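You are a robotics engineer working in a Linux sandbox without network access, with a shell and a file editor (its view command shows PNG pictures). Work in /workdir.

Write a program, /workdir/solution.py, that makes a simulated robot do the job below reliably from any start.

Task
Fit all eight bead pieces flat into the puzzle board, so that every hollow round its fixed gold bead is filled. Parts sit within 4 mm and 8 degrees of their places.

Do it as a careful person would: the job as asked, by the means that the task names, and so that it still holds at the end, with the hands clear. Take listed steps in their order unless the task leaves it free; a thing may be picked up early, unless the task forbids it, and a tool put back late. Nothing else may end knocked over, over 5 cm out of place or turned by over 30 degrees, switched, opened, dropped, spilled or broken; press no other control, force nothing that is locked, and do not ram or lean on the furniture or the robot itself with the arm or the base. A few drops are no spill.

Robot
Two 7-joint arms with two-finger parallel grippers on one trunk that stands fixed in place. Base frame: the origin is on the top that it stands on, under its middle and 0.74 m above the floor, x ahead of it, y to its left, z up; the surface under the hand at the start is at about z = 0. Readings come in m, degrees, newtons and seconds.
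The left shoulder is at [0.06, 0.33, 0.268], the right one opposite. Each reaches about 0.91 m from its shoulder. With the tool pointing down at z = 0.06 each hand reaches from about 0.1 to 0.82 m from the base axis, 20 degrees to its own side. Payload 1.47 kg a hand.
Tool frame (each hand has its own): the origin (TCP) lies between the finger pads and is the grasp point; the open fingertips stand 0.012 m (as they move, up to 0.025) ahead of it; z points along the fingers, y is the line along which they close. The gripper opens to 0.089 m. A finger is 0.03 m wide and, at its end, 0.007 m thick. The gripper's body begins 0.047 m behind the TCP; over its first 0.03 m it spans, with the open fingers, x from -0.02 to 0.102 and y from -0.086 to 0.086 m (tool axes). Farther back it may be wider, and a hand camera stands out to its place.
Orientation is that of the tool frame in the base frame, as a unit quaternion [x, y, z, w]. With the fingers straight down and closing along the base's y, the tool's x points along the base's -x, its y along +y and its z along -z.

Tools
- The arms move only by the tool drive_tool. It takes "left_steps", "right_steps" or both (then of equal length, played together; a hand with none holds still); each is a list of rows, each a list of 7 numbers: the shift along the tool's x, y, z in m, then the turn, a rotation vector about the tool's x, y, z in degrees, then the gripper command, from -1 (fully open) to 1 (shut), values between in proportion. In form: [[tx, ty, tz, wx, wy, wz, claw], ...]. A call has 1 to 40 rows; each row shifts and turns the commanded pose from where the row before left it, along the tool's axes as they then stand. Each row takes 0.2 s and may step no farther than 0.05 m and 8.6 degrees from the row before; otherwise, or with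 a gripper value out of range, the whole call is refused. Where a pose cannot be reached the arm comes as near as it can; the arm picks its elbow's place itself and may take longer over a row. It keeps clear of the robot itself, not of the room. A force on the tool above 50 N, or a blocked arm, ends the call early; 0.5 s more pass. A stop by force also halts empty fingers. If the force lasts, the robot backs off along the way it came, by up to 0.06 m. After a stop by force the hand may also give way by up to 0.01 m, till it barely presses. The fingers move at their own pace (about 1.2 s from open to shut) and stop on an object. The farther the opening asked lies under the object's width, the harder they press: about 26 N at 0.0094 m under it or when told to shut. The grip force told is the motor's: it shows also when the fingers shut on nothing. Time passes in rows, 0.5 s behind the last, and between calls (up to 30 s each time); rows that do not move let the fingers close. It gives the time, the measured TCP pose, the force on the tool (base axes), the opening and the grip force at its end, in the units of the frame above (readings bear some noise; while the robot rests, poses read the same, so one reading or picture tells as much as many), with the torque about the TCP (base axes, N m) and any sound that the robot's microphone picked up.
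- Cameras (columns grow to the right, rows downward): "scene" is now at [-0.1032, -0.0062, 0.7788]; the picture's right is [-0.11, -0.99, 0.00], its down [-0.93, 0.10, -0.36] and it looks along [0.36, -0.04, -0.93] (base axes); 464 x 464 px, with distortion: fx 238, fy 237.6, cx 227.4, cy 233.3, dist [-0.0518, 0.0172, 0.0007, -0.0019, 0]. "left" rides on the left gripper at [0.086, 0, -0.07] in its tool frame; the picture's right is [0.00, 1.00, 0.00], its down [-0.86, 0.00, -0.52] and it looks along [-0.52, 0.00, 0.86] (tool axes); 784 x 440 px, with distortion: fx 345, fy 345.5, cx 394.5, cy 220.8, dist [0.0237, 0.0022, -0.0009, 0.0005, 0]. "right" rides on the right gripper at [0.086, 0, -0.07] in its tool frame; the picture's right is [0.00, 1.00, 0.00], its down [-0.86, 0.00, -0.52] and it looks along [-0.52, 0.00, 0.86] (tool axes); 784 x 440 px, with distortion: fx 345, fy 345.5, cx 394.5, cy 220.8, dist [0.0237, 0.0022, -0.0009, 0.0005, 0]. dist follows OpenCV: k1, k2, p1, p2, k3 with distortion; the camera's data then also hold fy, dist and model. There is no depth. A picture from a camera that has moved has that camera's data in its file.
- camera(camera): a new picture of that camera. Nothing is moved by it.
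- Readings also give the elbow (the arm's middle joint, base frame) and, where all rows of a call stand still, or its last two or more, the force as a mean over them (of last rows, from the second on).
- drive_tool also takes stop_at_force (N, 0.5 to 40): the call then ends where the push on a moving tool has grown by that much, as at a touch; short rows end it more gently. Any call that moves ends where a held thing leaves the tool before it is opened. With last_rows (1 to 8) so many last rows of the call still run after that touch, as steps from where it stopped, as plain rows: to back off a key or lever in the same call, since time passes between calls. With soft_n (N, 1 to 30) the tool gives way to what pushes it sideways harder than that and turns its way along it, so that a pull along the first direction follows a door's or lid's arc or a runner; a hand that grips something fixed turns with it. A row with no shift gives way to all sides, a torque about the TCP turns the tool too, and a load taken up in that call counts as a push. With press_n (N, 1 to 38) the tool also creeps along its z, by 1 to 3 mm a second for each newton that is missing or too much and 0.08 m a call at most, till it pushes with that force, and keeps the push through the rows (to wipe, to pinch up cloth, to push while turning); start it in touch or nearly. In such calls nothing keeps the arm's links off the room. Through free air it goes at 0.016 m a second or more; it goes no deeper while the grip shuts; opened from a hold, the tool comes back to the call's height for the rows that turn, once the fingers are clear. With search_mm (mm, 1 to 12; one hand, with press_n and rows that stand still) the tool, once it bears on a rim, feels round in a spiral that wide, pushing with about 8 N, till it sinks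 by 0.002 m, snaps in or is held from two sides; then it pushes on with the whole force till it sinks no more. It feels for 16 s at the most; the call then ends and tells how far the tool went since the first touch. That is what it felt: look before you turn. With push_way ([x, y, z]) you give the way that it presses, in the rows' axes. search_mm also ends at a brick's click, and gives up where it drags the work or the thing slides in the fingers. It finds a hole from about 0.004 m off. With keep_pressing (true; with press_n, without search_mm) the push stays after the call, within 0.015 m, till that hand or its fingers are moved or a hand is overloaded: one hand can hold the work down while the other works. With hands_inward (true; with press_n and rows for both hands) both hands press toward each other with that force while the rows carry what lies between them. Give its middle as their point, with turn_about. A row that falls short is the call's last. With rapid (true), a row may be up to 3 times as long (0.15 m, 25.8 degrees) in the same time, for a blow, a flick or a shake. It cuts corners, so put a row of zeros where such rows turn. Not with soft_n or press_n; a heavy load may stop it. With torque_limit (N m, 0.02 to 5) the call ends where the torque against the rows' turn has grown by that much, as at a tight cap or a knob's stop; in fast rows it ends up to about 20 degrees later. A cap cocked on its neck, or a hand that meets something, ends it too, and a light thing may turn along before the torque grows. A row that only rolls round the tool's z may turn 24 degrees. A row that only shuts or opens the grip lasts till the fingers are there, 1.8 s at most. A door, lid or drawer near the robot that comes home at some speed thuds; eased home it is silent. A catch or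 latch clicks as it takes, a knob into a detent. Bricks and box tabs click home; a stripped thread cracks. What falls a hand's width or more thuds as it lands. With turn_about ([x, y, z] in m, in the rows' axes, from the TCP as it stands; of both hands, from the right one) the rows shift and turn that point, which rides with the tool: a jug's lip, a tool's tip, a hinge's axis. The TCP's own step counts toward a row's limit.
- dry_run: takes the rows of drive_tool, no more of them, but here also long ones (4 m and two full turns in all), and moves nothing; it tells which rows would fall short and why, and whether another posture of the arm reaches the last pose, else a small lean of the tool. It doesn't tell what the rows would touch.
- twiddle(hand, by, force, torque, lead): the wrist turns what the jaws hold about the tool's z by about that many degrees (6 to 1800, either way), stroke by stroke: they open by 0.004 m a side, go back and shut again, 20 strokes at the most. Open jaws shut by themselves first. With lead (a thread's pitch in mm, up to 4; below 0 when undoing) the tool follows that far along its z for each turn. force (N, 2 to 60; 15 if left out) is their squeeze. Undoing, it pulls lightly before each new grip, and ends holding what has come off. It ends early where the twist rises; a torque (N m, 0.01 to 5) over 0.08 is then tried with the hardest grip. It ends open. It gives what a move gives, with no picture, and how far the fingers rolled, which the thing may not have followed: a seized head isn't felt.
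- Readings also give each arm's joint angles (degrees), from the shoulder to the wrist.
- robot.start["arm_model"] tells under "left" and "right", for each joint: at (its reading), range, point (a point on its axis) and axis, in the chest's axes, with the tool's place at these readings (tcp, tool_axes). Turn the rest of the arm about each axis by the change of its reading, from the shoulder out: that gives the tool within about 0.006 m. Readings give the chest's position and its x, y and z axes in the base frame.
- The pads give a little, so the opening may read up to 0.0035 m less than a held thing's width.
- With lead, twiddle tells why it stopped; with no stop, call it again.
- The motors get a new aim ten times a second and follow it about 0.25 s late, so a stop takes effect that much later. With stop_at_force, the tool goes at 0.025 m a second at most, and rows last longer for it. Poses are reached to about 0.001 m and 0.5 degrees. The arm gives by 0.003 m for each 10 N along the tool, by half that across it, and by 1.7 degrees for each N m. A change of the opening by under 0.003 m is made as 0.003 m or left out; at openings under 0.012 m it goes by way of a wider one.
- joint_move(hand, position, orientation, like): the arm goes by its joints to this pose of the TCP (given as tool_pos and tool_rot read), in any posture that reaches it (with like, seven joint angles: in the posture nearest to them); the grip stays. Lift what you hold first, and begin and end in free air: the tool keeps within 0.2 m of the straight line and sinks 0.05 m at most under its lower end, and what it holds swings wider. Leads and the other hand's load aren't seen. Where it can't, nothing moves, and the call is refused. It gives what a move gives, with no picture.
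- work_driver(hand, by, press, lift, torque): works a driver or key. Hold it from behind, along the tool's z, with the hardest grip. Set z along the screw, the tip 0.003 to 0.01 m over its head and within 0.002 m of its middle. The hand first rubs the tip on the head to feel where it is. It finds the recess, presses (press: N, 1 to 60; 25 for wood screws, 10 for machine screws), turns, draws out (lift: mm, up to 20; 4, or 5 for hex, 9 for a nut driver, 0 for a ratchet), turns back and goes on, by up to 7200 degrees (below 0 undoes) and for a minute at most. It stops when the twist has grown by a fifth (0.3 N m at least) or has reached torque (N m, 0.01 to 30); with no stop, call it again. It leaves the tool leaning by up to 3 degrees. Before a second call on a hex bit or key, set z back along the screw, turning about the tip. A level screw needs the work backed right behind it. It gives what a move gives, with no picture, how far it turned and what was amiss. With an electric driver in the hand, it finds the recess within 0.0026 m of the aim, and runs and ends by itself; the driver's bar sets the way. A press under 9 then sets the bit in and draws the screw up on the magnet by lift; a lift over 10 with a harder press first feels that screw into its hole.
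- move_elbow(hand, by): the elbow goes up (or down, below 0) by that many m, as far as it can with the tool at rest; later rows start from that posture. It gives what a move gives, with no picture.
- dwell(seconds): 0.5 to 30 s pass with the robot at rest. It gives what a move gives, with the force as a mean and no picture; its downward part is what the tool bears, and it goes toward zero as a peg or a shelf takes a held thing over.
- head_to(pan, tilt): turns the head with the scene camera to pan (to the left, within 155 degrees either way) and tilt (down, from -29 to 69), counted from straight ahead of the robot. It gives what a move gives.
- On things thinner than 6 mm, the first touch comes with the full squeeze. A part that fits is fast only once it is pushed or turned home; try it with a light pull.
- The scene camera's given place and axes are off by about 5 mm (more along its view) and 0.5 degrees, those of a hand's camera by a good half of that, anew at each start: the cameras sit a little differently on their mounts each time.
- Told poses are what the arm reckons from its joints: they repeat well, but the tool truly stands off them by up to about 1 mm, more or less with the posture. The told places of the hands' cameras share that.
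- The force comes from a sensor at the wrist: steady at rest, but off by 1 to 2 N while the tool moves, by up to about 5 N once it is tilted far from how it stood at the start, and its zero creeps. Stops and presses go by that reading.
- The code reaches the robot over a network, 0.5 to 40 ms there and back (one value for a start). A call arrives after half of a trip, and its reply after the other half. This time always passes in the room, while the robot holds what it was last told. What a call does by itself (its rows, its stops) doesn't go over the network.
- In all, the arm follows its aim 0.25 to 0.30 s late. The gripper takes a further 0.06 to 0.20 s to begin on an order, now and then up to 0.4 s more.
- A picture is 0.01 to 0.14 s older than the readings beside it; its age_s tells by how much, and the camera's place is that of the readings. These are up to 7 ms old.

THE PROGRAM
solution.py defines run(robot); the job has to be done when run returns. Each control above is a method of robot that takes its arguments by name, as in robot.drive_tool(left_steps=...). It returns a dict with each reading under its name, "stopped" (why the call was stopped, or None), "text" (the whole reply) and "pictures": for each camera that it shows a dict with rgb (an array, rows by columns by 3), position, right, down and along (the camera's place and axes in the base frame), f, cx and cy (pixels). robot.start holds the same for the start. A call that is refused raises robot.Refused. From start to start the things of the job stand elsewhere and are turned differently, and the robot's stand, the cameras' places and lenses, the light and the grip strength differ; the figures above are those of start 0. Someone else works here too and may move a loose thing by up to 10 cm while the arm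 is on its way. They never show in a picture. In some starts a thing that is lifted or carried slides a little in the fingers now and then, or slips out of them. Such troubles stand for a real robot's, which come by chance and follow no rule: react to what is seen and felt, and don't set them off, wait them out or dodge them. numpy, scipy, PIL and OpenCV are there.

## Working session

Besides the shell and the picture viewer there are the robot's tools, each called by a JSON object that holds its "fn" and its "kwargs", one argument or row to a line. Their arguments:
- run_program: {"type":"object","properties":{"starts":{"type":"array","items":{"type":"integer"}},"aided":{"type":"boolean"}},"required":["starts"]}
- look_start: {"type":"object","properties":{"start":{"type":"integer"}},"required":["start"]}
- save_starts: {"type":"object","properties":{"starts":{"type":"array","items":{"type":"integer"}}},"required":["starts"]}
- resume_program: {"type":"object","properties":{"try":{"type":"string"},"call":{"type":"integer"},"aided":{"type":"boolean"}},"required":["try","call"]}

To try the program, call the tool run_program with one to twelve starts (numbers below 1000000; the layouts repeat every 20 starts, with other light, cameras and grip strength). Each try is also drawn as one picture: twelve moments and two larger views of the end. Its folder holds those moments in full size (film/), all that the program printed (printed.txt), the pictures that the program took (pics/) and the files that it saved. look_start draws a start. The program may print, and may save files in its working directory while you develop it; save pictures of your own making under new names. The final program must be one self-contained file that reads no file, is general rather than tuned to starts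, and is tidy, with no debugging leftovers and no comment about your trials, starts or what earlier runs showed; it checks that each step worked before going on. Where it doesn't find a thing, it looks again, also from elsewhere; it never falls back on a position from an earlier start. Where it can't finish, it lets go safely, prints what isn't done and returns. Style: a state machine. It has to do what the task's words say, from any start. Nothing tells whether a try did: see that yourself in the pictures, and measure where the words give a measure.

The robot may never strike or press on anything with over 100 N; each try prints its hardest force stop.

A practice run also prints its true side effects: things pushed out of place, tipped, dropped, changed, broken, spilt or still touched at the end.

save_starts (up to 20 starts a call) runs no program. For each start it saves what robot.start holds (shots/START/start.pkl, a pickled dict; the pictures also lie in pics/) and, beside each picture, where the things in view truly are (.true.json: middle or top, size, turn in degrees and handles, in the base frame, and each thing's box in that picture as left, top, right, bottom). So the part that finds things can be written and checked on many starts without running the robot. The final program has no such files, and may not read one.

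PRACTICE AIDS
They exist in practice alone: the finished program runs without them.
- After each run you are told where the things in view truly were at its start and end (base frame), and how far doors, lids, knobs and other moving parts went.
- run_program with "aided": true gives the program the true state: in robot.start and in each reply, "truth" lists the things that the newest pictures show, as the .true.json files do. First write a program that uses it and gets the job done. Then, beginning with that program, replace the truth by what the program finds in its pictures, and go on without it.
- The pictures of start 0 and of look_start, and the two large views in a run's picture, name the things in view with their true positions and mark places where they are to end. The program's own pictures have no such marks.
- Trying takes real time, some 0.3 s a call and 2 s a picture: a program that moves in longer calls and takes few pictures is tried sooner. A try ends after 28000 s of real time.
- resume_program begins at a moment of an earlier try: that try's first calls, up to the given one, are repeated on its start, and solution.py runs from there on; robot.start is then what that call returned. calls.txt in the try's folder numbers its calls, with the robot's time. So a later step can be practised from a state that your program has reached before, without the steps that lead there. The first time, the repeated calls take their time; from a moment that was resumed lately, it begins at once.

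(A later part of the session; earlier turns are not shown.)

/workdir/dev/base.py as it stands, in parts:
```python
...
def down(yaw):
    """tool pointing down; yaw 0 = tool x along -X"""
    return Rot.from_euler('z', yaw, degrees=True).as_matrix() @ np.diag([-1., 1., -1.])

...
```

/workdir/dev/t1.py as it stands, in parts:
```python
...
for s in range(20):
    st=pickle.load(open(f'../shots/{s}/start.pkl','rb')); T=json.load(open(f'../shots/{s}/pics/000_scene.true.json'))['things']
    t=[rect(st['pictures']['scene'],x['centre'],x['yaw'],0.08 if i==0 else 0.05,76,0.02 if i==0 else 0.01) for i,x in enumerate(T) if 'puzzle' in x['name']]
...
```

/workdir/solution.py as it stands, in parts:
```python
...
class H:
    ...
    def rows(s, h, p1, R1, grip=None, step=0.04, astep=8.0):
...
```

View /workdir/viz/a.png

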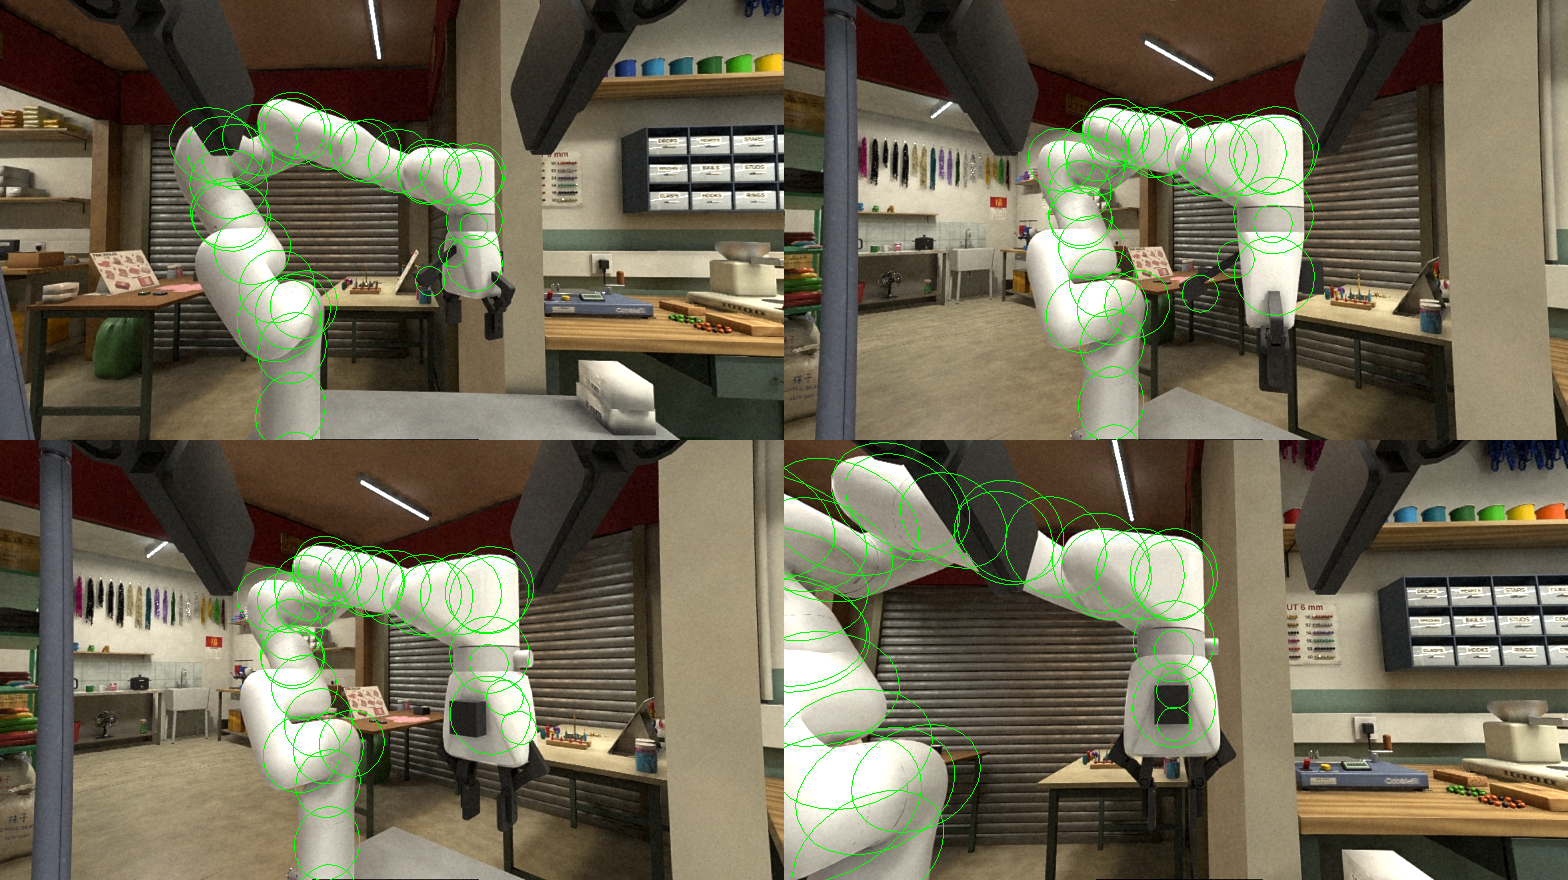

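```bash
cd /workdir/dev; cat > p1_head.py <<'EOF'
"""Fit the eight bead pieces into the puzzle board.

Lengths are in metres and angles in degrees, in the robot's base frame unless said otherwise.
"""
import itertools
from dataclasses import dataclass
from functools import lru_cache

import cv2
import numpy as np
from scipy.optimize import least_squares
from scipy.spatial.transform import Rotation

# ---------------------------------------------------------------- the puzzle

PITCH = 0.0205          # from one hollow to the next
RADIUS = 0.010          # of a bead
CELLS = 6               # hollows along a side of the board
BOARD_HALF = 0.0715     # from the board's middle to the outside of its wall
WALL = 0.010            # the wall's thickness
WALL_TOP = 0.022
CONE_TOP = 0.0165       # the cones that stand between the hollows
SEAT = 0.020            # height of a bead's middle in its hollow

SHAPES = {
    "red": ((0, 2), (1, 2), (2, 2), (0, 1), (0, 0)),
    "orange": ((0, 1), (1, 1), (2, 1), (2, 0)),
    "blue": ((1, 2), (1, 1), (2, 1), (1, 0), (0, 0)),
    "green": ((0, 2), (1, 2), (1, 1), (2, 1), (2, 0)),
    "white": ((1, 0), (0, 1), (1, 1), (2, 1), (1, 2)),
    "purple": ((0, 1), (0, 0), (1, 0)),
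    "pink": ((0, 1), (1, 1), (1, 0), (2, 0)),
    "black": ((0, 0), (0, 1), (1, 0), (1, 1)),
}

# ---------------------------------------------------------------- the robot

HANDS = ("left", "right")
SIDE = {"left": 1, "right": -1}
FULL_GAP = 0.0888
FINGER_HALF_WIDTH = 0.015
FINGER_THICKNESS = 0.007
GRIP_DEPTH = 0.0035     # how far the fingertips reach below the beads' middles
UP = np.array([0.0, 0.0, 1.0])


def wrap(angle):
    return (angle + 180.0) % 360.0 - 180.0


def turn(axis, angle):
    c, s = np.cos(np.radians(angle)), np.sin(np.radians(angle))
    if axis == "x":
        return np.array([[1.0, 0, 0], [0, c, -s], [0, s, c]])
    if axis == "y":
        return np.array([[c, 0, s], [0, 1.0, 0], [-s, 0, c]])
    return np.array([[c, -s, 0], [s, c, 0], [0, 0, 1.0]])


class Pose:
    """A rigid frame: its axes as columns, and its origin."""

    def __init__(self, axes=np.eye(3), origin=(0.0, 0.0, 0.0)):
        self.axes, self.origin = np.array(axes, float), np.array(origin, float)

    def __matmul__(self, other):
        if isinstance(other, Pose):
            return Pose(self.axes @ other.axes, self @ other.origin)
        return np.asarray(other) @ self.axes.T + self.origin

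    def inverse(self):
        return Pose(self.axes.T, -self.axes.T @ self.origin)

    def moved(self, shift, rotvec=(0.0, 0.0, 0.0)):
        """Shifted, and turned about its origin, along the axes of the frame it is given in."""
        return Pose(Rotation.from_rotvec(rotvec, degrees=True).as_matrix() @ self.axes, self.origin + shift)

    def at_height(self, z):
        return Pose(self.axes, (*self.origin[:2], z))

    def angle_to(self, other):
        return np.degrees(Rotation.from_matrix(self.axes.T @ other.axes).magnitude())

    @property
    def yaw(self):
        return np.degrees(np.arctan2(-self.axes[0, 1], self.axes[1, 1]))

    @property
    def tilt(self):
        return np.degrees(np.arccos(min(1.0, abs(self.axes[2, 2]))))


def flat(x, y, z, yaw):
    return Pose(turn("z", yaw), (x, y, z))


def pointing_down(x, y, z, yaw):
    return Pose(turn("z", yaw) @ np.diag([-1.0, 1.0, -1.0]), (x, y, z))


def tip_lead(gap):
    """How far the fingertips stand ahead of the TCP: the fingers swing on links."""
    return np.sqrt(0.055 ** 2 - (gap / 2 - 0.0095) ** 2) - 0.030


EOF
cat > p2_kin.py <<'EOF'
# ---------------------------------------------------------------- arm geometry

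LINKS = np.array([(0, 0, 0), (0, 0, 0), (0, 0, 0.293), (0.0525, 0, 0), (-0.0776, 0, 0.3425), (0, 0, 0),
                  (-0.076, 0, 0.097), (0, 0, 0.1498)])
JOINT_LOW = np.array([-170, -110, -170, 5, -170, -90, -168])
JOINT_HIGH = np.array([170, 110, 170, 177, 170, 170, 168])

# The left arm's outline as capsules: link (7 is the tool), two ends, radius. The right is its mirror image.
ARM_CAPSULES = (
    (0, (0, 0, -0.25), (0, 0, -0.07), 0.052), (0, (0, -0.07, 0), (0, 0.045, 0), 0.056),
    (1, (0, -0.075, 0), (0, -0.06, 0.14), 0.054), (1, (0, 0, 0.12), (0, 0, 0.22), 0.055),
    (2, (0.0525, -0.05, 0), (0.0525, 0.05, 0), 0.058), (2, (0, 0, -0.08), (0, -0.05, 0), 0.055),
    (3, (0, 0, 0), (-0.0776, 0, 0.09), 0.058), (3, (-0.0776, 0, 0.09), (-0.0776, 0, 0.24), 0.048),
    (4, (0, -0.03, -0.09), (0, -0.03, 0), 0.05), (5, (0, 0, 0), (-0.076, 0, 0), 0.052),
    (7, (0, 0, -0.24), (0, 0, -0.155), 0.045),
    (7, (0, 0.017, -0.14), (0, 0.017, -0.10), 0.038), (7, (0, -0.017, -0.14), (0, -0.017, -0.10), 0.038),
    (7, (0, -0.03, -0.075), (0, 0.03, -0.075), 0.028), (7, (0.09, 0, -0.075), (0.03, 0, -0.13), 0.024),
)
MAST_CAPSULES = (((0, 0, 0), (0, 0, 0.04), 0.056), ((-0.11, 0, 0.098), (0.055, 0, 0.098), 0.028),
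                 ((-0.01, 0, 0.11), (-0.16, 0, 0.70), 0.03), ((-0.15, 0, 0.75), (-0.13, 0, 0.80), 0.09))


def spheres(start, end, radius):
    count = 2 + int(np.linalg.norm(np.subtract(end, start)) / (0.7 * radius))
    return np.c_[np.linspace(start, end, count), np.full(count, radius)]


MAST = np.vstack([spheres(*capsule) for capsule in MAST_CAPSULES])
ARM = [np.vstack([spheres(*c[1:]) for c in ARM_CAPSULES if c[0] == link] or [np.zeros((0, 4))])
       for link in range(8)]


def shoulder(hand):
    return np.array([0.06, 0.33 * SIDE[hand], 0.268])


def link_frames(hand, joints):
    """The frames of the seven links and of the tool."""
    frame, frames = Pose(origin=shoulder(hand)), []
    for k, angle in enumerate(joints):
        frame = frame @ Pose(turn("y", angle) if k % 2 else turn("z", -SIDE[hand] * angle), LINKS[k])
        frames.append(frame)
    return frames + [frame @ Pose(turn("z", 180), LINKS[7])]


def upright_posture(hand, tool):
    """The joint angles that keep the whole arm in one upright plane, the tool straight down."""
    dx, dy, dz = tool.origin - shoulder(hand)
    upper, fore = LINKS[2] + LINKS[3], LINKS[4]
    wrist = np.array([np.hypot(dx, dy) + LINKS[6, 0], 0, dz + LINKS[6, 2] + LINKS[7, 2]])
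    a, b, c = (np.linalg.norm(v) for v in (upper, fore, wrist))
    if not abs(a - b) < c < a + b - 0.004:
        return None
    lean_a, lean_b, lean_c = (np.degrees(np.arctan2(v[0], v[2])) for v in (upper, fore, wrist))
    q2 = lean_c - lean_a - np.degrees(np.arccos((a * a + c * c - b * b) / (2 * a * c)))
    q4 = lean_a - lean_b + np.degrees(np.arccos((c * c - a * a - b * b) / (2 * a * b)))
    azimuth = np.degrees(np.arctan2(dy, dx))
    return np.array([-SIDE[hand] * azimuth, q2, 0, q4, 0, 180 - q2 - q4,
                     wrap(SIDE[hand] * (tool.yaw + 180 - azimuth))])


def posture(hand, tool):
    """Joint angles for a tool that points roughly down, with the elbow up; None if out of range."""
    wrist_foot = tool @ (0, 0, -0.2468) - 0.2468 * UP
    joints = upright_posture(hand, pointing_down(*wrist_foot, tool.yaw))
    if joints is not None and tool.tilt > 3:
        def error(q):
            reached = link_frames(hand, q)[7]
            twist = Rotation.from_matrix(reached.axes.T @ tool.axes).as_rotvec()
            return np.r_[1000 * (reached.origin - tool.origin), 200 * twist, 0.01 * q[2]]
        found = least_squares(error, joints, method="lm", max_nfev=200)
        joints = found.x if found.cost < 1 else None
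    if joints is None or (joints < JOINT_LOW).any() or (joints > JOINT_HIGH).any():
        return None
    return joints


def outline(hand, joints, gap):
    """Spheres (middle, radius) that cover the arm, link by link."""
    fingers = [spheres((0, s * (gap / 2 + 0.003), 0.008), (0, s * (0.045 + 0.3 * gap), -0.055), 0.017)
               for s in (-1, 1)]
    parts = ARM[:7] + [np.vstack([ARM[7], *fingers])]
    return [np.c_[frame @ (part[:, :3] * (1, SIDE[hand], 1)), part[:, 3]]
            for frame, part in zip(link_frames(hand, joints), parts)]


def distance(first, second):
    between = np.linalg.norm(first[:, None, :3] - second[None, :, :3], axis=2)
    return (between - first[:, 3:] - second[:, 3]).min()


def clearance(hand, joints, gap, others):
    """The least distance from the arm to the mast, to the spheres `others` and to its own foot."""
    parts = outline(hand, joints, gap)
    return min(distance(np.vstack(parts[1:]), np.vstack([MAST, others])),
               distance(np.vstack(parts[5:]), np.vstack(parts[:2])))


def parked(azimuth, roll=90.0):
    """The posture of an idle arm: high, folded and turned outward by `azimuth`."""
    return np.array([-azimuth, -12, 0, 62, 0, 130, roll])


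def sweep(hand, start, goal, step=0.035):
    """Tool poses from start to goal that go round the arm's foot and keep the wrist off its stop."""
    foot = shoulder(hand)

    def polar(tool):
        dx, dy = (tool.origin - foot)[:2]
        azimuth = np.degrees(np.arctan2(dy, dx))
        lean = Rotation.from_matrix(pointing_down(0, 0, 0, tool.yaw).axes.T @ tool.axes).as_rotvec(degrees=True)
        return np.r_[np.hypot(dx, dy), azimuth, tool.origin[2], azimuth + 180 + wrap(tool.yaw + 180 - azimuth), lean]

    a, b = polar(start), polar(goal)
    change = b - a
    length = np.linalg.norm([change[0], max(a[0], b[0]) * np.radians(change[1]), change[2]])
    count = max(1, int(np.ceil(max(length / step, np.linalg.norm(change[3:]) / 7.5))))
    poses = []
    for reach, azimuth, z, yaw, *lean in np.linspace(a, b, count + 1)[1:]:
        x, y, _ = foot + turn("z", azimuth) @ (reach, 0, 0)
        poses.append(pointing_down(x, y, z, yaw) @ Pose().moved(0, lean))
    return poses


EOF
cat > p3_puzzle.py <<'EOF'
# ---------------------------------------------------------------- tiling and grasps

def cell_xy(cells):
    """Where hollows lie in the board's frame."""
    return (np.asarray(cells, float) - (CELLS - 1) / 2) * PITCH


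def beads_of(name):
    """The middles of a piece's beads in its own frame, whose origin is their mean."""
    cells = np.array(SHAPES[name], float)
    return np.c_[(cells - cells.mean(axis=0)) * PITCH, np.zeros(len(cells))]


def turned_cells(name, quarters):
    cells = SHAPES[name]
    for _ in range(quarters):
        cells = [(-y, x) for x, y in cells]
    x0, y0 = min(cells)
    return frozenset((x - x0, y - y0) for x, y in cells)


def symmetries(name):
    """The turns about the upright that leave a piece as it was."""
    return [90 * k for k in range(4) if turned_cells(name, k) == turned_cells(name, 0)]


def solve_tiling(free, names):
    """Each piece's pose in the board's frame such that they cover the free hollows, or None."""
    if not names:
        return {}
    x0, y0 = min(free)
    for name in names:
        for quarters in range(4 // len(symmetries(name))):
            cells = {(x0 + x, y0 + y) for x, y in turned_cells(name, quarters)}
            rest = solve_tiling(free - cells, [n for n in names if n != name]) if cells <= free else None
            if rest is not None:
                return {name: flat(*cell_xy(list(cells)).mean(axis=0), SEAT, 90 * quarters), **rest}
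    return None


@dataclass(frozen=True)
class Grasp:
    tool: Pose          # in the piece's frame
    width: float
    flaw: float         # 0 for the best hold


def finger_contacts(beads, across):
    """For fingers that close along y at x = across: where each stops, and the x of the beads it meets."""
    beyond = np.maximum(np.abs(beads[:, 0] - across) - FINGER_HALF_WIDTH, 0)
    beads, beyond = beads[beyond < RADIUS], beyond[beyond < RADIUS]
    found = []
    for sign in (-1, 1):
        reach = sign * beads[:, 1] + np.sqrt(RADIUS ** 2 - beyond ** 2)
        found.append((sign * reach.max(), beads[reach > reach.max() - 1e-4, 0]))
    return found


@lru_cache(maxsize=None)
def grasps_of(name):
    """The ways to pinch a piece from above that still hold when the hand is a little off."""
    grasps = []
    for yaw in range(0, 360, 45):
        beads = beads_of(name) @ turn("z", yaw)
        middles = {round((a + b) / 2, 5) for a in beads[:, 0] for b in beads[:, 0]}
        for across in sorted(middles):
            (low, on_low), (high, on_high) = finger_contacts(beads, across)
            touched = np.r_[on_low, on_high]
            overlap = min(on_low.max(), on_high.max()) - max(on_low.min(), on_high.min())
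            drift = max(abs(stop - nominal) for off in (-0.0025, 0.0025)
                        for (stop, _), nominal in zip(finger_contacts(beads, across + off), (low, high)))
            centred = abs(touched.max() + touched.min() - 2 * across) < 1e-3
            if overlap < -1e-4 or drift > 3e-4 or not centred or high - low > 0.07:
                continue
            if len(touched) == 2:
                flaw = 1.0 + 200 * abs(across)
            elif np.ptp(touched) > 1.2 * PITCH:
                flaw = 1.0
            else:
                flaw = 0.0 if len(touched) == 4 else 0.5
            tool = pointing_down(across, (low + high) / 2, tip_lead(high - low) - GRIP_DEPTH, 0)
            grasps.append(Grasp(flat(0, 0, 0, yaw) @ tool, high - low, flaw))
    return grasps


def finger_gap_to(points, tool, inner, outer):
    """Level distance from points to the ground that the fingers cover between two openings."""
    local = np.abs(flat(*tool.origin, tool.yaw).inverse() @ points)
    dx = np.maximum(local[:, 0] - FINGER_HALF_WIDTH, 0)
    dy = np.maximum(np.maximum(inner / 2 - local[:, 1], local[:, 1] - outer / 2 - FINGER_THICKNESS), 0)
    return np.hypot(dx, dy)


WALL_POINTS = np.array([turn("z", 90 * k) @ (t, BOARD_HALF - d, WALL_TOP) for k in range(4)
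                        for t in np.linspace(-BOARD_HALF, BOARD_HALF, 49) for d in (0, WALL / 2, WALL)])


def finger_floor(tool, inner, outer, beads, wall):
    """The height at which the fingertips come down on one of these beads or wall points."""
    gaps = finger_gap_to(beads, tool, inner, outer)
    tops = beads[gaps < RADIUS, 2] + np.sqrt(RADIUS ** 2 - gaps[gaps < RADIUS] ** 2)
    return max([0.0, *tops, *wall[finger_gap_to(wall, tool, inner, outer) < 0.002, 2]])


EOF
cat > t4.py <<'EOF'
exec(open('p1_head.py').read()+open('p2_kin.py').read()+open('p3_puzzle.py').read())
import json,time
til=solve_tiling({(x,y) for x in range(6) for y in range(6)}-{(2,4)},list(SHAPES))
for n in SHAPES:
    print(n,til[n].yaw,[(round(g.tool.yaw),round(g.width*1e3),round(g.flaw,1)) for g in grasps_of(n) if -1<g.tool.yaw<179])
gold=np.r_[cell_xy((2,4)),SEAT][None]
def drop(n,g,placed):
    b=np.vstack([gold]+[til[m]@beads_of(m) for m in placed])
    return max(0,finger_floor(til[n]@g.tool,g.width,g.width+0.005,b,WALL_POINTS)-(SEAT-GRIP_DEPTH))
@lru_cache(None)
def best(placed):
    rest=[n for n in SHAPES if n not in placed]
    if not rest: return 0,()
    o=[]
    for n in rest:
        c,d,g=min(((d:=drop(n,g,placed))*1e3/4+g.flaw,d,i) for i,g in enumerate(grasps_of(n)))
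        c2,seq=best(placed|{n}); g=grasps_of(n)[g]; o.append((c+c2,((n,round(d*1e3,1),round(g.tool.yaw),round(g.width*1e3),g.flaw),)+seq))
    return min(o)
t=time.time(); print(best(frozenset()),time.time()-t)
names=list(SHAPES)
extra={5:('white',),7:('black',),10:('blue',)}
for s in range(20):
    T=json.load(open(f'../shots/{s}/pics/000_scene.true.json'))['things']
    B=flat(*T[0]['centre'][:2],0,T[0]['yaw']); P=[t for t in T if t['name'].startswith('bead')]
    nn=[n for n in names if n not in extra.get(s,())]; out=[]
    for n,t in zip(nn,P):
        c=np.array(SHAPES[n],float); off=np.r_[(c.mean(0)-(c.max(0)+c.min(0))/2)*PITCH,0]
        pose=flat(*t['centre'],t['yaw'])@Pose(origin=off); bst=(-1,)
        for h in HANDS:
            oh=HANDS[1-HANDS.index(h)]
            for az in (30,90,130):
                O=np.vstack(outline(oh,parked(az),0.0))
                for g in grasps_of(n):
                    if g.flaw>1.01: continue
                    ps=[pose@g.tool,(pose@g.tool).at_height(0.085)]
                    q=[posture(h,p) for p in ps]
                    if any(x is None for x in q): continue
                    c1=min(clearance(h,x,g.width+0.016,O) for x in q)
                    for sy in symmetries(n):
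                        pl=B@til[n]@flat(0,0,0,sy)@g.tool; q=[posture(h,p) for p in (pl,pl.at_height(0.09))]
                        if any(x is None for x in q): continue
                        bst=max(bst,(min([c1]+[clearance(h,x,g.width,O) for x in q]),h,az))
                if bst[0]>0.04: break
        if bst[0]<0.04: out.append((n,t['centre'][:2],bst))
    print(s,out)
EOF
time python3 t4.py
```

```text
red 0.0 [(0, 61, np.float64(3.5)), (0, 61, 0.5), (0, 20, 0.0), (0, 20, np.float64(6.7)), (45, 34, 1.0), (90, 20, np.float64(6.7)), (90, 20, 0.0), (90, 61, 0.5), (90, 61, np.float64(3.5))]
orange 0.0 [(0, 20, np.float64(6.1)), (0, 20, 0.0), (0, 40, 0.5), (0, 40, np.float64(4.1)), (90, 61, 0.5), (90, 61, np.float64(2.0)), (90, 61, np.float64(2.0)), (135, 34, 1.0)]
blue 0.0 [(0, 61, 0.5), (0, 61, np.float64(1.0)), (45, 34, 1.0), (45, 49, 1.0), (45, 49, np.float64(4.5)), (90, 40, 0.5), (135, 63, 1.0)]
green 0.0 [(0, 40, 0.5), (90, 40, 0.5), (135, 34, 1.0), (135, 34, 1.0), (135, 34, 1.0)]
white 0.0 [(0, 61, np.float64(1.0)), (45, 49, np.float64(3.9)), (45, 49, 1.0), (45, 49, np.float64(3.9)), (90, 61, np.float64(1.0)), (135, 49, np.float64(3.9)), (135, 49, 1.0), (135, 49, np.float64(3.9))]
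purple 0.0 [(0, 40, np.float64(2.4)), (0, 40, 0.5), (45, 49, np.float64(2.0)), (90, 40, np.float64(2.4)), (90, 41, 0.5), (135, 34, 1.0)]
pink 0.0 [(0, 40, 0.5), (0, 40, np.float64(1.0)), (0, 40, 0.5), (135, 34, 1.0), (135, 34, 1.0)]
black 0.0 [(0, 40, np.float64(3.1)), (0, 40, 0.0), (0, 40, np.float64(3.1)), (45, 49, np.float64(1.0)), (90, 40, np.float64(3.1)), (90, 40, 0.0), (90, 40, np.float64(3.1)), (135, 49, np.float64(1.0))]
(np.float64(15.11246859276655), (('black', np.float64(5.5), 0, 40, 0.0), ('blue', 0.0, 0, 61, 0.5), ('purple', np.float64(5.5), 90, 41, 0.5), ('pink', np.float64(5.5), 0, 40, 0.5), ('red', np.float64(5.5), 90, 61, 0.5), ('orange', np.float64(5.5), 0, 20, 0.0), ('green', np.float64(5.5), 90, 40, 0.5), ('white', np.float64(13.4), 0, 61, np.float64(1.0)))) 1.5856468677520752
0 [('red', [0.245, -0.416], (-1,)), ('orange', [0.386, 0.332], (np.float64(0.005472027416740008), 'left', 130)), ('green', [0.197, 0.021], (np.float64(0.02498169298963989), 'left', 130)), ('pink', [0.171, -0.355], (np.float64(-0.049806197013793456), 'left', 130)), ('black', [0.195, 0.261], (-1,))]
1 []
2 [('blue', [0.173, -0.293], (np.float64(-0.009116884447430196), 'left', 130))]
3 [('blue', [0.113, -0.207], (np.float64(0.029797178536928863), 'left', 130))]
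4 []
5 [('black', [0.161, -0.233], (np.float64(0.020105232039858416), 'left', 130))]
6 []
7 []
8 []
9 []
10 [('white', [0.171, 0.216], (np.float64(0.037541263041360705), 'right', 130))]
11 [('green', [0.191, 0.282], (np.float64(0.01364924020904492), 'right', 130))]
12 [('red', [0.105, 0.081], (np.float64(0.03959871133461357), 'right', 130)), ('purple', [0.054, -0.126], (np.float64(0.013300701619096175), 'left', 130)), ('black', [0.089, 0.224], (np.float64(-0.006976433573794474), 'right', 90))]
13 [('white', [0.173, -0.281], (np.float64(-0.009464591603192185), 'left', 130))]
14 [('orange', [0.16, -0.251], (np.float64(0.015579391626825194), 'left', 130)), ('white', [0.071, -0.149], (np.float64(0.029037698084352817), 'left', 130)), ('purple', [0.003, 0.224], (np.float64(-0.0009207658256661228), 'right', 90)), ('pink', [0.102, -0.012], (np.float64(-0.002285323208794817), 'left', 130))]
15 [('white', [0.222, 0.265], (np.float64(0.032950237320524565), 'right', 130))]
16 [('blue', [0.116, -0.211], (np.float64(0.02780502855755234), 'left', 130)), ('white', [0.169, 0.212], (np.float64(0.038915820177956965), 'right', 130))]
17 [('green', [0.215, 0.278], (np.float64(0.02952841658916682), 'right', 130)), ('purple', [0.236, -0.277], (np.float64(0.03641315945988129), 'left', 130))]
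18 [('red', [0.113, 0.214], (np.float64(0.028945304082382904), 'right', 130))]
19 []
real	0m10.368s
user	0m10.304s
sys	0m0.096s
```

```bash
cd /workdir/dev; python3 - <<'EOF'
s=open('p2_kin.py').read()
a=s.index('def upright_posture'); b=s.index('def outline')
s=s[:a]+'''def posture(hand, tool, tucked):
    """Joint angles that hold the tool straight down with the whole arm in one upright plane, or None.

    With the wrist `tucked` the hand hangs inboard of the forearm, and so gets close to the arm's own foot.
    """
    dx, dy, dz = tool.origin - shoulder(hand)
    upper, fore = LINKS[2] + LINKS[3], LINKS[4]
    wrist = np.array([np.hypot(dx, dy) + LINKS[6, 0] * (-1 if tucked else 1), 0, dz + LINKS[6, 2] + LINKS[7, 2]])
    a, b, c = (np.linalg.norm(v) for v in (upper, fore, wrist))
    if not abs(a - b) < c < a + b - 0.004:
        return None
    lean_a, lean_b, lean_c = (np.degrees(np.arctan2(v[0], v[2])) for v in (upper, fore, wrist))
    q2 = lean_c - lean_a - np.degrees(np.arccos((a * a + c * c - b * b) / (2 * a * c)))
    q4 = lean_a - lean_b + np.degrees(np.arccos((c * c - a * a - b * b) / (2 * a * b)))
    azimuth = np.degrees(np.arctan2(dy, dx))
    roll = SIDE[hand] * (tool.yaw - azimuth)
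    joints = np.array([-SIDE[hand] * azimuth, q2, 0, q4, 180, q2 + q4 - 180, wrap(roll)] if tucked else
                      [-SIDE[hand] * azimuth, q2, 0, q4, 0, 180 - q2 - q4, wrap(roll + 180)])
    return joints if ((JOINT_LOW <= joints) & (joints <= JOINT_HIGH)).all() else None


'''+s[b:]
s=s.replace("JOINT_LOW = np.array([-170, -110, -170, 5, -170, -90, -168])","JOINT_LOW = np.array([-170, -110, -170, 5, -180, -85, -160])").replace("JOINT_HIGH = np.array([170, 110, 170, 177, 170, 170, 168])","JOINT_HIGH = np.array([170, 110, 170, 177, 180, 170, 160])")
s=s.replace("def sweep(hand, start, goal, step=0.035):","def sweep(hand, start, goal, tucked, step=0.035):")
a=s.index('    def polar(tool)'); 
s=s[:a]+'''    def polar(tool):
        dx, dy = (tool.origin - foot)[:2]
        azimuth = np.degrees(np.arctan2(dy, dx))
        middle = azimuth + (0 if tucked else 180)
        lean = Rotation.from_matrix(pointing_down(0, 0, 0, tool.yaw).axes.T @ tool.axes).as_rotvec(degrees=True)
        return np.r_[np.hypot(dx, dy), azimuth, tool.origin[2], middle + wrap(tool.yaw - middle), lean]

'''+s[s.index('    a, b = polar(start)'):]
s=s.replace("""    (7, (0, 0.017, -0.14), (0, 0.017, -0.10), 0.038), (7, (0, -0.017, -0.14), (0, -0.017, -0.10), 0.038),
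    (7, (0, -0.03, -0.075), (0, 0.03, -0.075), 0.028), (7, (0.09, 0, -0.075), (0.03, 0, -0.13), 0.024),""","""    (7, (0, -0.017, -0.135), (0, 0.017, -0.135), 0.039), (7, (0, -0.025, -0.10), (0, 0.025, -0.10), 0.032),
    (7, (0, -0.032, -0.07), (0, 0.032, -0.07), 0.025), (7, (0.09, 0, -0.075), (0.03, 0, -0.13), 0.024),""")
s=s.replace("((-0.11, 0, 0.098), (0.055, 0, 0.098), 0.028),","((-0.11, 0.01, 0.098), (0.062, 0.01, 0.098), 0.018),\n                 ((-0.11, -0.01, 0.098), (0.062, -0.01, 0.098), 0.018),")
open('p2_kin.py','w').write(s)
EOF
cat > e5.py <<'EOF'
def run(robot):
    S={'last':robot.start}
    def cur(h): return Pose(Rotation.from_quat(S['last'][h+'_tool_rot']).as_matrix(), S['last'][h+'_tool_pos'])
    def show(tag,h,q):
        r=S['last']; print(tag,h,r[h+'_tool_pos'],'want',np.round(q),'got',r[h+'_joint angles'],r[h+'_wrist_force'],r['time_s'],r['stopped'],[v for k,v in r.items() if 'reach' in k])
    def jm(h,q):
        p=link_frames(h,q)[7]
        try: S['last']=robot.joint_move(hand=h,position=p.origin.tolist(),orientation=Rotation.from_matrix(p.axes).as_quat().tolist(),like=np.clip(q,-172,172).tolist())
        except robot.Refused as e: print('refused',h,np.round(q),e); return
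        show('jm',h,q)
    def go(h,g,t,grip=0.2):
        a=cur(h); rows=[]
        for p in sweep(h,a,g,t):
            d=a.inverse()@p; rows.append([*d.origin.tolist(),*Rotation.from_matrix(d.axes).as_rotvec(degrees=True).tolist(),grip]); a=p
        txt=robot.dry_run(**{h+'_steps':rows})['text']
        q=posture(h,g,t); o=HANDS[1-HANDS.index(h)]
        print('dry:',txt[:200],'| model clearance %.3f'%clearance(h,q,0.035,np.vstack(outline(o,S['last'][o+'_joint angles'],0.03))))
        if 'short' in txt and 'would fall' in txt: return
        S['last']=robot.drive_tool(**{h+'_steps':rows}); show('go',h,q)
    T=robot.start['truth']; b=T[0]['centre']
    jm('left',parked(30,-140)); jm('right',parked(30,-140)); robot.camera(camera='scene')
    if b[1]<-0.1:
        h='right'
        jm(h,posture(h,pointing_down(0.35,-0.33,0.25,180),False))
        jm(h,posture(h,pointing_down(0.30,-0.33,0.2,180),True))
        go(h,pointing_down(0.245,-0.416,0.08,90),True); robot.camera(camera=h)
        go(h,pointing_down(0.175,-0.355,0.08,170),True); robot.camera(camera=h)
        go(h,pointing_down(0.175,-0.355,0.052,170),True); robot.camera(camera='scene')
        go(h,pointing_down(0.175,-0.355,0.08,170),True)
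        go(h,pointing_down(0.135,-0.174,0.08,200),True); robot.camera(camera=h)
        go(h,pointing_down(0.45,0.0,0.08,200),True)
        go(h,pointing_down(0.3,-0.3,0.2,200),True)
        jm(h,parked(90,0))
    else:
        h='left'
        jm(h,posture(h,pointing_down(0.2,0.2,0.15,140),True))
        go(h,pointing_down(0.003,0.224,0.08,60),True); robot.camera(camera=h)
        go(h,pointing_down(0.003,0.224,0.052,60),True); robot.camera(camera='scene')
        go(h,pointing_down(0.003,0.224,0.08,60),True)
        go(h,pointing_down(0.237,-0.07,0.08,170),True)
        jm(h,posture(h,pointing_down(0.2,0.0,0.15,180),False))
        go(h,pointing_down(0.115,-0.012,0.08,180),False); robot.camera(camera=h)
        go(h,pointing_down(0.115,-0.012,0.052,180),False); robot.camera(camera='scene')
        go(h,pointing_down(0.104,-0.012,0.052,180),False)
        go(h,pointing_down(0.2,-0.0,0.1,180),False)
EOF
cat p1_head.py p2_kin.py e5.py > ../solution.py
```

```text
(no output)
```

{"fn": "run_program", "kwargs": {
  "starts": [0,14],
  "aided": true
}}

```text
start 0: the program crashed; ended at 8 s after 4 calls; force stops 0; side effects: none; picture: runs/007_start0/film.png
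truly, at the start (base frame, m): puzzle board middle [0.135, -0.174, 0.015], turned -157.0 degrees; bead puzzle piece middle [0.245, -0.416, 0.01], turned -2.0 degrees; bead puzzle piece middle [0.386, 0.332, 0.01], turned 166.0 degrees; bead puzzle piece middle [0.323, -0.132, 0.01], turned -47.0 degrees; bead puzzle piece middle [0.197, 0.021, 0.01], turned 33.0 degrees; bead puzzle piece middle [0.409, 0.012, 0.01], turned -97.0 degrees; bead puzzle piece middle [0.349, -0.267, 0.01], turned 5.0 degrees; bead puzzle piece middle [0.171, -0.355, 0.01], turned -84.0 degrees; bead puzzle piece middle [0.195, 0.261, 0.01], turned -148.0 degrees; stock box middle [0.645, 0.436, 0.075], turned -92.0 degrees; stock box middle [0.645, 0.44, 0.025], turned -85.0 degrees
truly, at the end (base frame, m): puzzle board middle [0.135, -0.174, 0.015], turned -157.0 degrees; bead puzzle piece middle [0.245, -0.416, 0.01], turned -2.0 degrees; bead puzzle piece middle [0.386, 0.332, 0.01], turned 166.0 degrees; bead puzzle piece middle [0.323, -0.132, 0.01], turned -47.0 degrees; bead puzzle piece middle [0.197, 0.021, 0.01], turned 33.0 degrees; bead puzzle piece middle [0.409, 0.012, 0.01], turned -97.0 degrees; bead puzzle piece middle [0.349, -0.267, 0.01], turned 5.0 degrees; bead puzzle piece middle [0.171, -0.355, 0.01], turned -84.0 degrees; bead puzzle piece middle [0.195, 0.261, 0.01], turned -148.0 degrees
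jm left [0.3011, 0.4692, 0.5986] want [ -30  -12    0   62    0  130 -140] got [-26.8, -12.2, -2.1, 62.1, -0.7, 129.9, -139.2] [-0.5, -0.1, 0.2] 2.1 None []
jm right [0.3014, -0.4694, 0.5979] want [ -30  -12    0   62    0  130 -140] got [-27.7, -12.1, -1.6, 62.2, -0.4, 129.9, -139.8] [0.1, 0.2, 0.6] 5.0 None []
jm right [0.35, -0.3296, 0.2497] want [  0. -37.   0. 146.   0.  71.   0.] got [0.0, -37.0, 0.2, 145.8, 0.0, 71.4, 0.1] [-0.1, -0.2, 0.3] 8.4 None []
Traceback (most recent call last):
  File "solution.py", line 245, in run
    jm(h,posture(h,pointing_down(0.30,-0.33,0.2,180),True))
    ~~^^^^^^^^^^^^^^^^^^^^^^^^^^^^^^^^^^^^^^^^^^^^^^^^^^^^^
  File "solution.py", line 227, in jm
    p=link_frames(h,q)[7]
      ~~~~~~~~~~~^^^^^
  File "solution.py", line 146, in link_frames
    for k, angle in enumerate(joints):
                    ~~~~~~~~~^^^^^^^^
TypeError: 'NoneType' object is not iterable

start 14: the program crashed; ended at 9 s after 3 calls; force stops 0; side effects: none; picture: runs/007_start14/film.png
truly, at the start (base frame, m): puzzle board middle [0.237, -0.07, 0.015], turned 79.0 degrees; bead puzzle piece middle [0.19, 0.084, 0.01], turned -68.0 degrees; bead puzzle piece middle [0.16, -0.251, 0.01], turned 85.0 degrees; bead puzzle piece middle [0.292, 0.169, 0.01], turned 32.0 degrees; bead puzzle piece middle [0.46, -0.164, 0.01], turned 131.0 degrees; bead puzzle piece middle [0.071, -0.149, 0.01], turned -156.0 degrees; bead puzzle piece middle [0.003, 0.224, 0.01], turned -129.0 degrees; bead puzzle piece middle [0.102, -0.012, 0.01], turned -171.0 degrees; bead puzzle piece middle [0.295, -0.203, 0.01], turned 77.0 degrees
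truly, at the end (base frame, m): puzzle board middle [0.237, -0.07, 0.015], turned 79.0 degrees; bead puzzle piece middle [0.19, 0.084, 0.01], turned -68.0 degrees; bead puzzle piece middle [0.16, -0.251, 0.01], turned 85.0 degrees; bead puzzle piece middle [0.292, 0.169, 0.01], turned 32.0 degrees; bead puzzle piece middle [0.46, -0.164, 0.01], turned 131.0 degrees; bead puzzle piece middle [0.071, -0.149, 0.01], turned -156.0 degrees; bead puzzle piece middle [0.003, 0.224, 0.01], turned -129.0 degrees; bead puzzle piece middle [0.102, -0.012, 0.01], turned -171.0 degrees; bead puzzle piece middle [0.295, -0.203, 0.01], turned 77.0 degrees
jm left [0.3007, 0.4695, 0.5983] want [ -30  -12    0   62    0  130 -140] got [-27.5, -12.3, -1.8, 62.3, -0.4, 129.9, -139.6] [-0.1, -0.2, -0.3] 1.9 None []
jm right [0.3016, -0.4692, 0.5983] want [ -30  -12    0   62    0  130 -140] got [-30.9, -11.9, 0.8, 61.8, 0.0, 130.1, -140.3] [0.2, 0.1, 0.1] 8.5 None []
Traceback (most recent call last):
  File "solution.py", line 256, in run
    jm(h,posture(h,pointing_down(0.2,0.2,0.15,140),True))
    ~~^^^^^^^^^^^^^^^^^^^^^^^^^^^^^^^^^^^^^^^^^^^^^^^^^^^
  File "solution.py", line 227, in jm
    p=link_frames(h,q)[7]
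      ~~~~~~~~~~~^^^^^
  File "solution.py", line 146, in link_frames
    for k, angle in enumerate(joints):
                    ~~~~~~~~~^^^^^^^^
TypeError: 'NoneType' object is not iterable
```

```bash
cd /workdir; cat runs/007*/printed.txt runs/008*/printed.txt | sed 's/  */ /g' | cut -c1-300
```

```text
jm left [0.3011, 0.4692, 0.5986] want [ -30 -12 0 62 0 130 -140] got [-26.8, -12.2, -2.1, 62.1, -0.7, 129.9, -139.2] [-0.5, -0.1, 0.2] 2.1 None []
jm right [0.3014, -0.4694, 0.5979] want [ -30 -12 0 62 0 130 -140] got [-27.7, -12.1, -1.6, 62.2, -0.4, 129.9, -139.8] [0.1, 0.2, 0.6] 5.0 None []
jm right [0.35, -0.3296, 0.2497] want [ 0. -37. 0. 146. 0. 71. 0.] got [0.0, -37.0, 0.2, 145.8, 0.0, 71.4, 0.1] [-0.1, -0.2, 0.3] 8.4 None []
Traceback (most recent call last):
 File "solution.py", line 245, in run
 jm(h,posture(h,pointing_down(0.30,-0.33,0.2,180),True))
 ~~^^^^^^^^^^^^^^^^^^^^^^^^^^^^^^^^^^^^^^^^^^^^^^^^^^^^^
 File "solution.py", line 227, in jm
 p=link_frames(h,q)[7]
 ~~~~~~~~~~~^^^^^
 File "solution.py", line 146, in link_frames
 for k, angle in enumerate(joints):
 ~~~~~~~~~^^^^^^^^
TypeError: 'NoneType' object is not iterable
jm left [0.3007, 0.4695, 0.5983] want [ -30 -12 0 62 0 130 -140] got [-27.5, -12.3, -1.8, 62.3, -0.4, 129.9, -139.6] [-0.1, -0.2, -0.3] 1.9 None []
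jm right [0.3016, -0.4692, 0.5983] want [ -30 -12 0 62 0 130 -140] got [-30.9, -11.9, 0.8, 61.8, 0.0, 130.1, -140.3] [0.2, 0.1, 0.1] 8.5 None []
Traceback (most recent call last):
 File "solution.py", line 256, in run
 jm(h,posture(h,pointing_down(0.2,0.2,0.15,140),True))
 ~~^^^^^^^^^^^^^^^^^^^^^^^^^^^^^^^^^^^^^^^^^^^^^^^^^^^
 File "solution.py", line 227, in jm
 p=link_frames(h,q)[7]
 ~~~~~~~~~~~^^^^^
 File "solution.py", line 146, in link_frames
 for k, angle in enumerate(joints):
 ~~~~~~~~~^^^^^^^^
TypeError: 'NoneType' object is not iterablecat: 'runs/008*/printed.txt': No such file or directory
```

```bash
cd /workdir/dev; sed -i 's/0.35,-0.33,0.25,180/0.35,-0.33,0.25,100/; s/0.30,-0.33,0.2,180/0.30,-0.33,0.2,100/; s/-0.355,0.08,170/-0.355,0.08,120/g; s/-0.355,0.052,170/-0.355,0.052,120/; s/-0.174,0.08,200/-0.174,0.08,170/; s/0.45,0.0,0.08,200/0.45,0.0,0.08,100/; s/0.3,-0.3,0.2,200/0.3,-0.3,0.2,100/; s/0.2,0.2,0.15,140/0.2,0.2,0.15,50/; s/0.224,0.08,60/0.224,0.08,10/g; s/0.224,0.052,60/0.224,0.052,10/; s/-0.07,0.08,170/-0.07,0.08,50/' e5.py; cat p1_head.py p2_kin.py e5.py > ../solution.py
```

```text
(no output)
```

{"fn": "run_program", "kwargs": {
  "starts": [0,14],
  "aided": true
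}}

```text
start 0: the program ran to its end; ended at 33 s after 22 calls; force stops 0; side effects: none; picture: runs/008_start0/film.png
truly, at the start (base frame, m): puzzle board middle [0.135, -0.174, 0.015], turned -157.0 degrees; bead puzzle piece middle [0.245, -0.416, 0.01], turned -2.0 degrees; bead puzzle piece middle [0.386, 0.332, 0.01], turned 166.0 degrees; bead puzzle piece middle [0.323, -0.132, 0.01], turned -47.0 degrees; bead puzzle piece middle [0.197, 0.021, 0.01], turned 33.0 degrees; bead puzzle piece middle [0.409, 0.012, 0.01], turned -97.0 degrees; bead puzzle piece middle [0.349, -0.267, 0.01], turned 5.0 degrees; bead puzzle piece middle [0.171, -0.355, 0.01], turned -84.0 degrees; bead puzzle piece middle [0.195, 0.261, 0.01], turned -148.0 degrees; stock box middle [0.645, 0.436, 0.075], turned -92.0 degrees; stock box middle [0.645, 0.44, 0.025], turned -85.0 degrees
truly, at the end (base frame, m): puzzle board middle [0.135, -0.174, 0.015], turned -157.0 degrees; bead puzzle piece middle [0.245, -0.416, 0.01], turned -2.0 degrees; bead puzzle piece middle [0.386, 0.332, 0.01], turned 166.0 degrees; bead puzzle piece middle [0.323, -0.132, 0.01], turned -47.0 degrees; bead puzzle piece middle [0.197, 0.021, 0.01], turned 33.0 degrees; bead puzzle piece middle [0.409, 0.012, 0.01], turned -97.0 degrees; bead puzzle piece middle [0.349, -0.267, 0.01], turned 5.0 degrees; bead puzzle piece middle [0.171, -0.355, 0.01], turned -84.0 degrees; bead puzzle piece middle [0.195, 0.261, 0.01], turned -148.0 degrees
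jm left [0.3012, 0.4699, 0.5981] want [ -30  -12    0   62    0  130 -140] got [-27.1, -12.1, -2.0, 62.2, -0.6, 129.9, -139.3] [-0.4, -0.5, 0.4] 2.1 None []
jm right [0.3012, -0.4695, 0.5985] want [ -30  -12    0   62    0  130 -140] got [-27.9, -12.2, -1.6, 62.2, -0.3, 129.8, -139.6] [-0.4, 0.2, 0.5] 5.0 None []
jm right [0.3499, -0.3294, 0.2498] want [  0. -37.   0. 146.   0.  71.  80.] got [-1.3, -37.1, 0.9, 145.8, 0.9, 71.4, 79.1] [0.1, -0.3, 0.7] 10.0 None []
jm right [0.2997, -0.3297, 0.1999] want [   0.  -13.    0.  135.  180.  -58. -100.] got [22.5, -14.0, -18.5, 135.7, 174.5, -57.7, -92.4] [0.2, -0.1, 0.1] 15.3 None []
dry: every row is in reach | model clearance 0.087
go right [0.2446, -0.4159, 0.0796] want [ -25.   -6.    0.  151.  180.  -35. -115.] got [14.4, -7.3, -36.6, 151.5, 173.0, -34.8, -106.5] [-0.2, -0.3, 0.5] 16.9 None []
dry: every row is in reach | model clearance 0.016
go right [0.1753, -0.3553, 0.0804] want [ -12.  -24.    0.  168.  180.  -36. -132.] got [18.2, -27.0, -20.3, 168.6, 165.0, -37.8, -108.3] [-0.1, -0.2, 0.2] 18.3 None []
dry: right hand would fall short: row 1 (row 1: the arm would meet the robot's body; short by 0.006 m and 0.0 degrees; no clear posture reaches the last pose from here; it does with the tool turned by [-7. | model clearance 0.014
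dry: every row is in reach | model clearance 0.016
go right [0.1753, -0.3551, 0.0803] want [ -12.  -24.    0.  168.  180.  -36. -132.] got [18.3, -26.9, -20.5, 168.5, 165.1, -37.8, -108.3] [0.2, -0.4, 0.2] 19.1 None []
dry: every row is in reach | model clearance 0.052
go right [0.1354, -0.1733, 0.0795] want [  64.  -12.    0.  157.  180.  -34. -106.] got [75.8, -11.6, -9.7, 157.2, 176.4, -34.4, -100.5] [0.1, -0.3, 0.8] 21.2 None []
dry: right hand would fall short: row 10, 11, 12 (row 10: joint 1 at its end (1 is at the shoulder); short by 0.029 m and 5.0 degrees; another posture of the arm reaches the last pose) | model clearance 0.187
dry: every row is in reach | model clearance 0.114
go right [0.3013, -0.3008, 0.1986] want [  7. -13.   0. 135. 180. -57. -93.] got [50.5, -15.7, -36.3, 135.2, 169.5, -58.3, -79.2] [0.3, -0.4, 0.2] 23.8 None []
jm right [0.0594, -0.6085, 0.5981] want [-90 -12   0  62   0 130   0] got [-84.7, -12.0, -3.9, 61.9, -0.7, 130.2, 1.0] [-0.1, -0.3, 0.5] 32.9 None []

start 14: the program ran to its end; ended at 27 s after 21 calls; force stops 0; side effects: none; picture: runs/008_start14/film.png
truly, at the start (base frame, m): puzzle board middle [0.237, -0.07, 0.015], turned 79.0 degrees; bead puzzle piece middle [0.19, 0.084, 0.01], turned -68.0 degrees; bead puzzle piece middle [0.16, -0.251, 0.01], turned 85.0 degrees; bead puzzle piece middle [0.292, 0.169, 0.01], turned 32.0 degrees; bead puzzle piece middle [0.46, -0.164, 0.01], turned 131.0 degrees; bead puzzle piece middle [0.071, -0.149, 0.01], turned -156.0 degrees; bead puzzle piece middle [0.003, 0.224, 0.01], turned -129.0 degrees; bead puzzle piece middle [0.102, -0.012, 0.01], turned -171.0 degrees; bead puzzle piece middle [0.295, -0.203, 0.01], turned 77.0 degrees
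truly, at the end (base frame, m): puzzle board middle [0.237, -0.07, 0.015], turned 79.0 degrees; bead puzzle piece middle [0.19, 0.084, 0.01], turned -68.0 degrees; bead puzzle piece middle [0.16, -0.251, 0.01], turned 85.0 degrees; bead puzzle piece middle [0.292, 0.169, 0.01], turned 32.0 degrees; bead puzzle piece middle [0.46, -0.164, 0.01], turned 131.0 degrees; bead puzzle piece middle [0.071, -0.149, 0.01], turned -156.0 degrees; bead puzzle piece middle [0.003, 0.224, 0.01], turned -129.0 degrees; bead puzzle piece middle [0.102, -0.012, 0.01], turned -171.0 degrees; bead puzzle piece middle [0.295, -0.203, 0.01], turned 77.0 degrees
jm left [0.3028, 0.4694, 0.5974] want [ -30  -12    0   62    0  130 -140] got [-27.5, -12.1, -1.5, 62.3, -0.5, 129.8, -139.5] [0.1, -0.3, -0.1] 2.7 None []
jm right [0.3019, -0.469, 0.5984] want [ -30  -12    0   62    0  130 -140] got [-31.0, -11.9, 0.9, 61.9, 0.0, 130.1, -140.1] [-0.1, -0.1, 0.2] 9.3 None []
jm left [0.2005, 0.2, 0.1504] want [ 43. -18.   0. 149. 180. -49.  93.] got [56.4, -18.8, -10.7, 149.3, 175.4, -49.2, 99.2] [0.1, -0.3, -0.3] 17.2 None []
dry: left hand would fall short: row 6, 7, 8 (row 6: the arm would meet the robot's body; short by 0.009 m and 2.0 degrees; no clear posture reaches the last pose from here) | model clearance 0.016
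dry: left hand would fall short: row 6, 7, 8 (row 6: the arm would meet the robot's body; short by 0.012 m and 2.0 degrees; no clear posture reaches the last pose from here) | model clearance 0.016
dry: left hand would fall short: row 6, 7, 8 (row 6: the arm would meet the robot's body; short by 0.009 m and 2.0 degrees; no clear posture reaches the last pose from here) | model clearance 0.016
dry: left hand would fall short: row 6, 7, 8, 9 (row 6: joint 1 at its end (1 is at the shoulder); short by 0.008 m and 0.0 degrees; another posture of the arm reaches the last pose) | model clearance 0.105
jm left [0.1999, 0.0001, 0.1501] want [ 67. -15.   0. 146.   0.  49.  67.] got [62.1, -15.3, 4.9, 146.5, 1.5, 48.8, 65.9] [-0.4, -0.1, 0.0] 21.6 None []
dry: every row is in reach | model clearance 0.019
go left [0.115, -0.0125, 0.0803] want [ 81.  -8.   0. 153.   0.  34.  81.] got [67.1, -7.9, 14.1, 153.2, 3.9, 34.5, 78.0] [-0.2, -0.3, -0.2] 23.0 None []
dry: every row is in reach | model clearance 0.015
go left [0.1154, -0.0111, 0.0519] want [ 81.  -3.   0. 154.   0.  28.  81.] got [66.3, -2.8, 14.7, 154.3, 1.3, 28.4, 80.0] [-0.2, -0.2, -0.3] 24.0 None []
dry: every row is in reach | model clearance 0.005
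go left [0.1036, -0.0121, 0.0519] want [ 83.  -3.   0. 154.   0.  28.  83.] got [67.2, -2.9, 15.9, 154.5, 1.4, 28.4, 81.9] [0.0, -0.2, -0.3] 24.8 None []
dry: every row is in reach | model clearance 0.104
go left [0.2002, -0.0006, 0.0997] want [ 67.  -9.   0. 150.   0.  39.  67.] got [59.4, -8.4, 7.7, 149.5, 2.2, 39.1, 65.2] [-0.3, -0.3, -0.3] 27.0 None []
```

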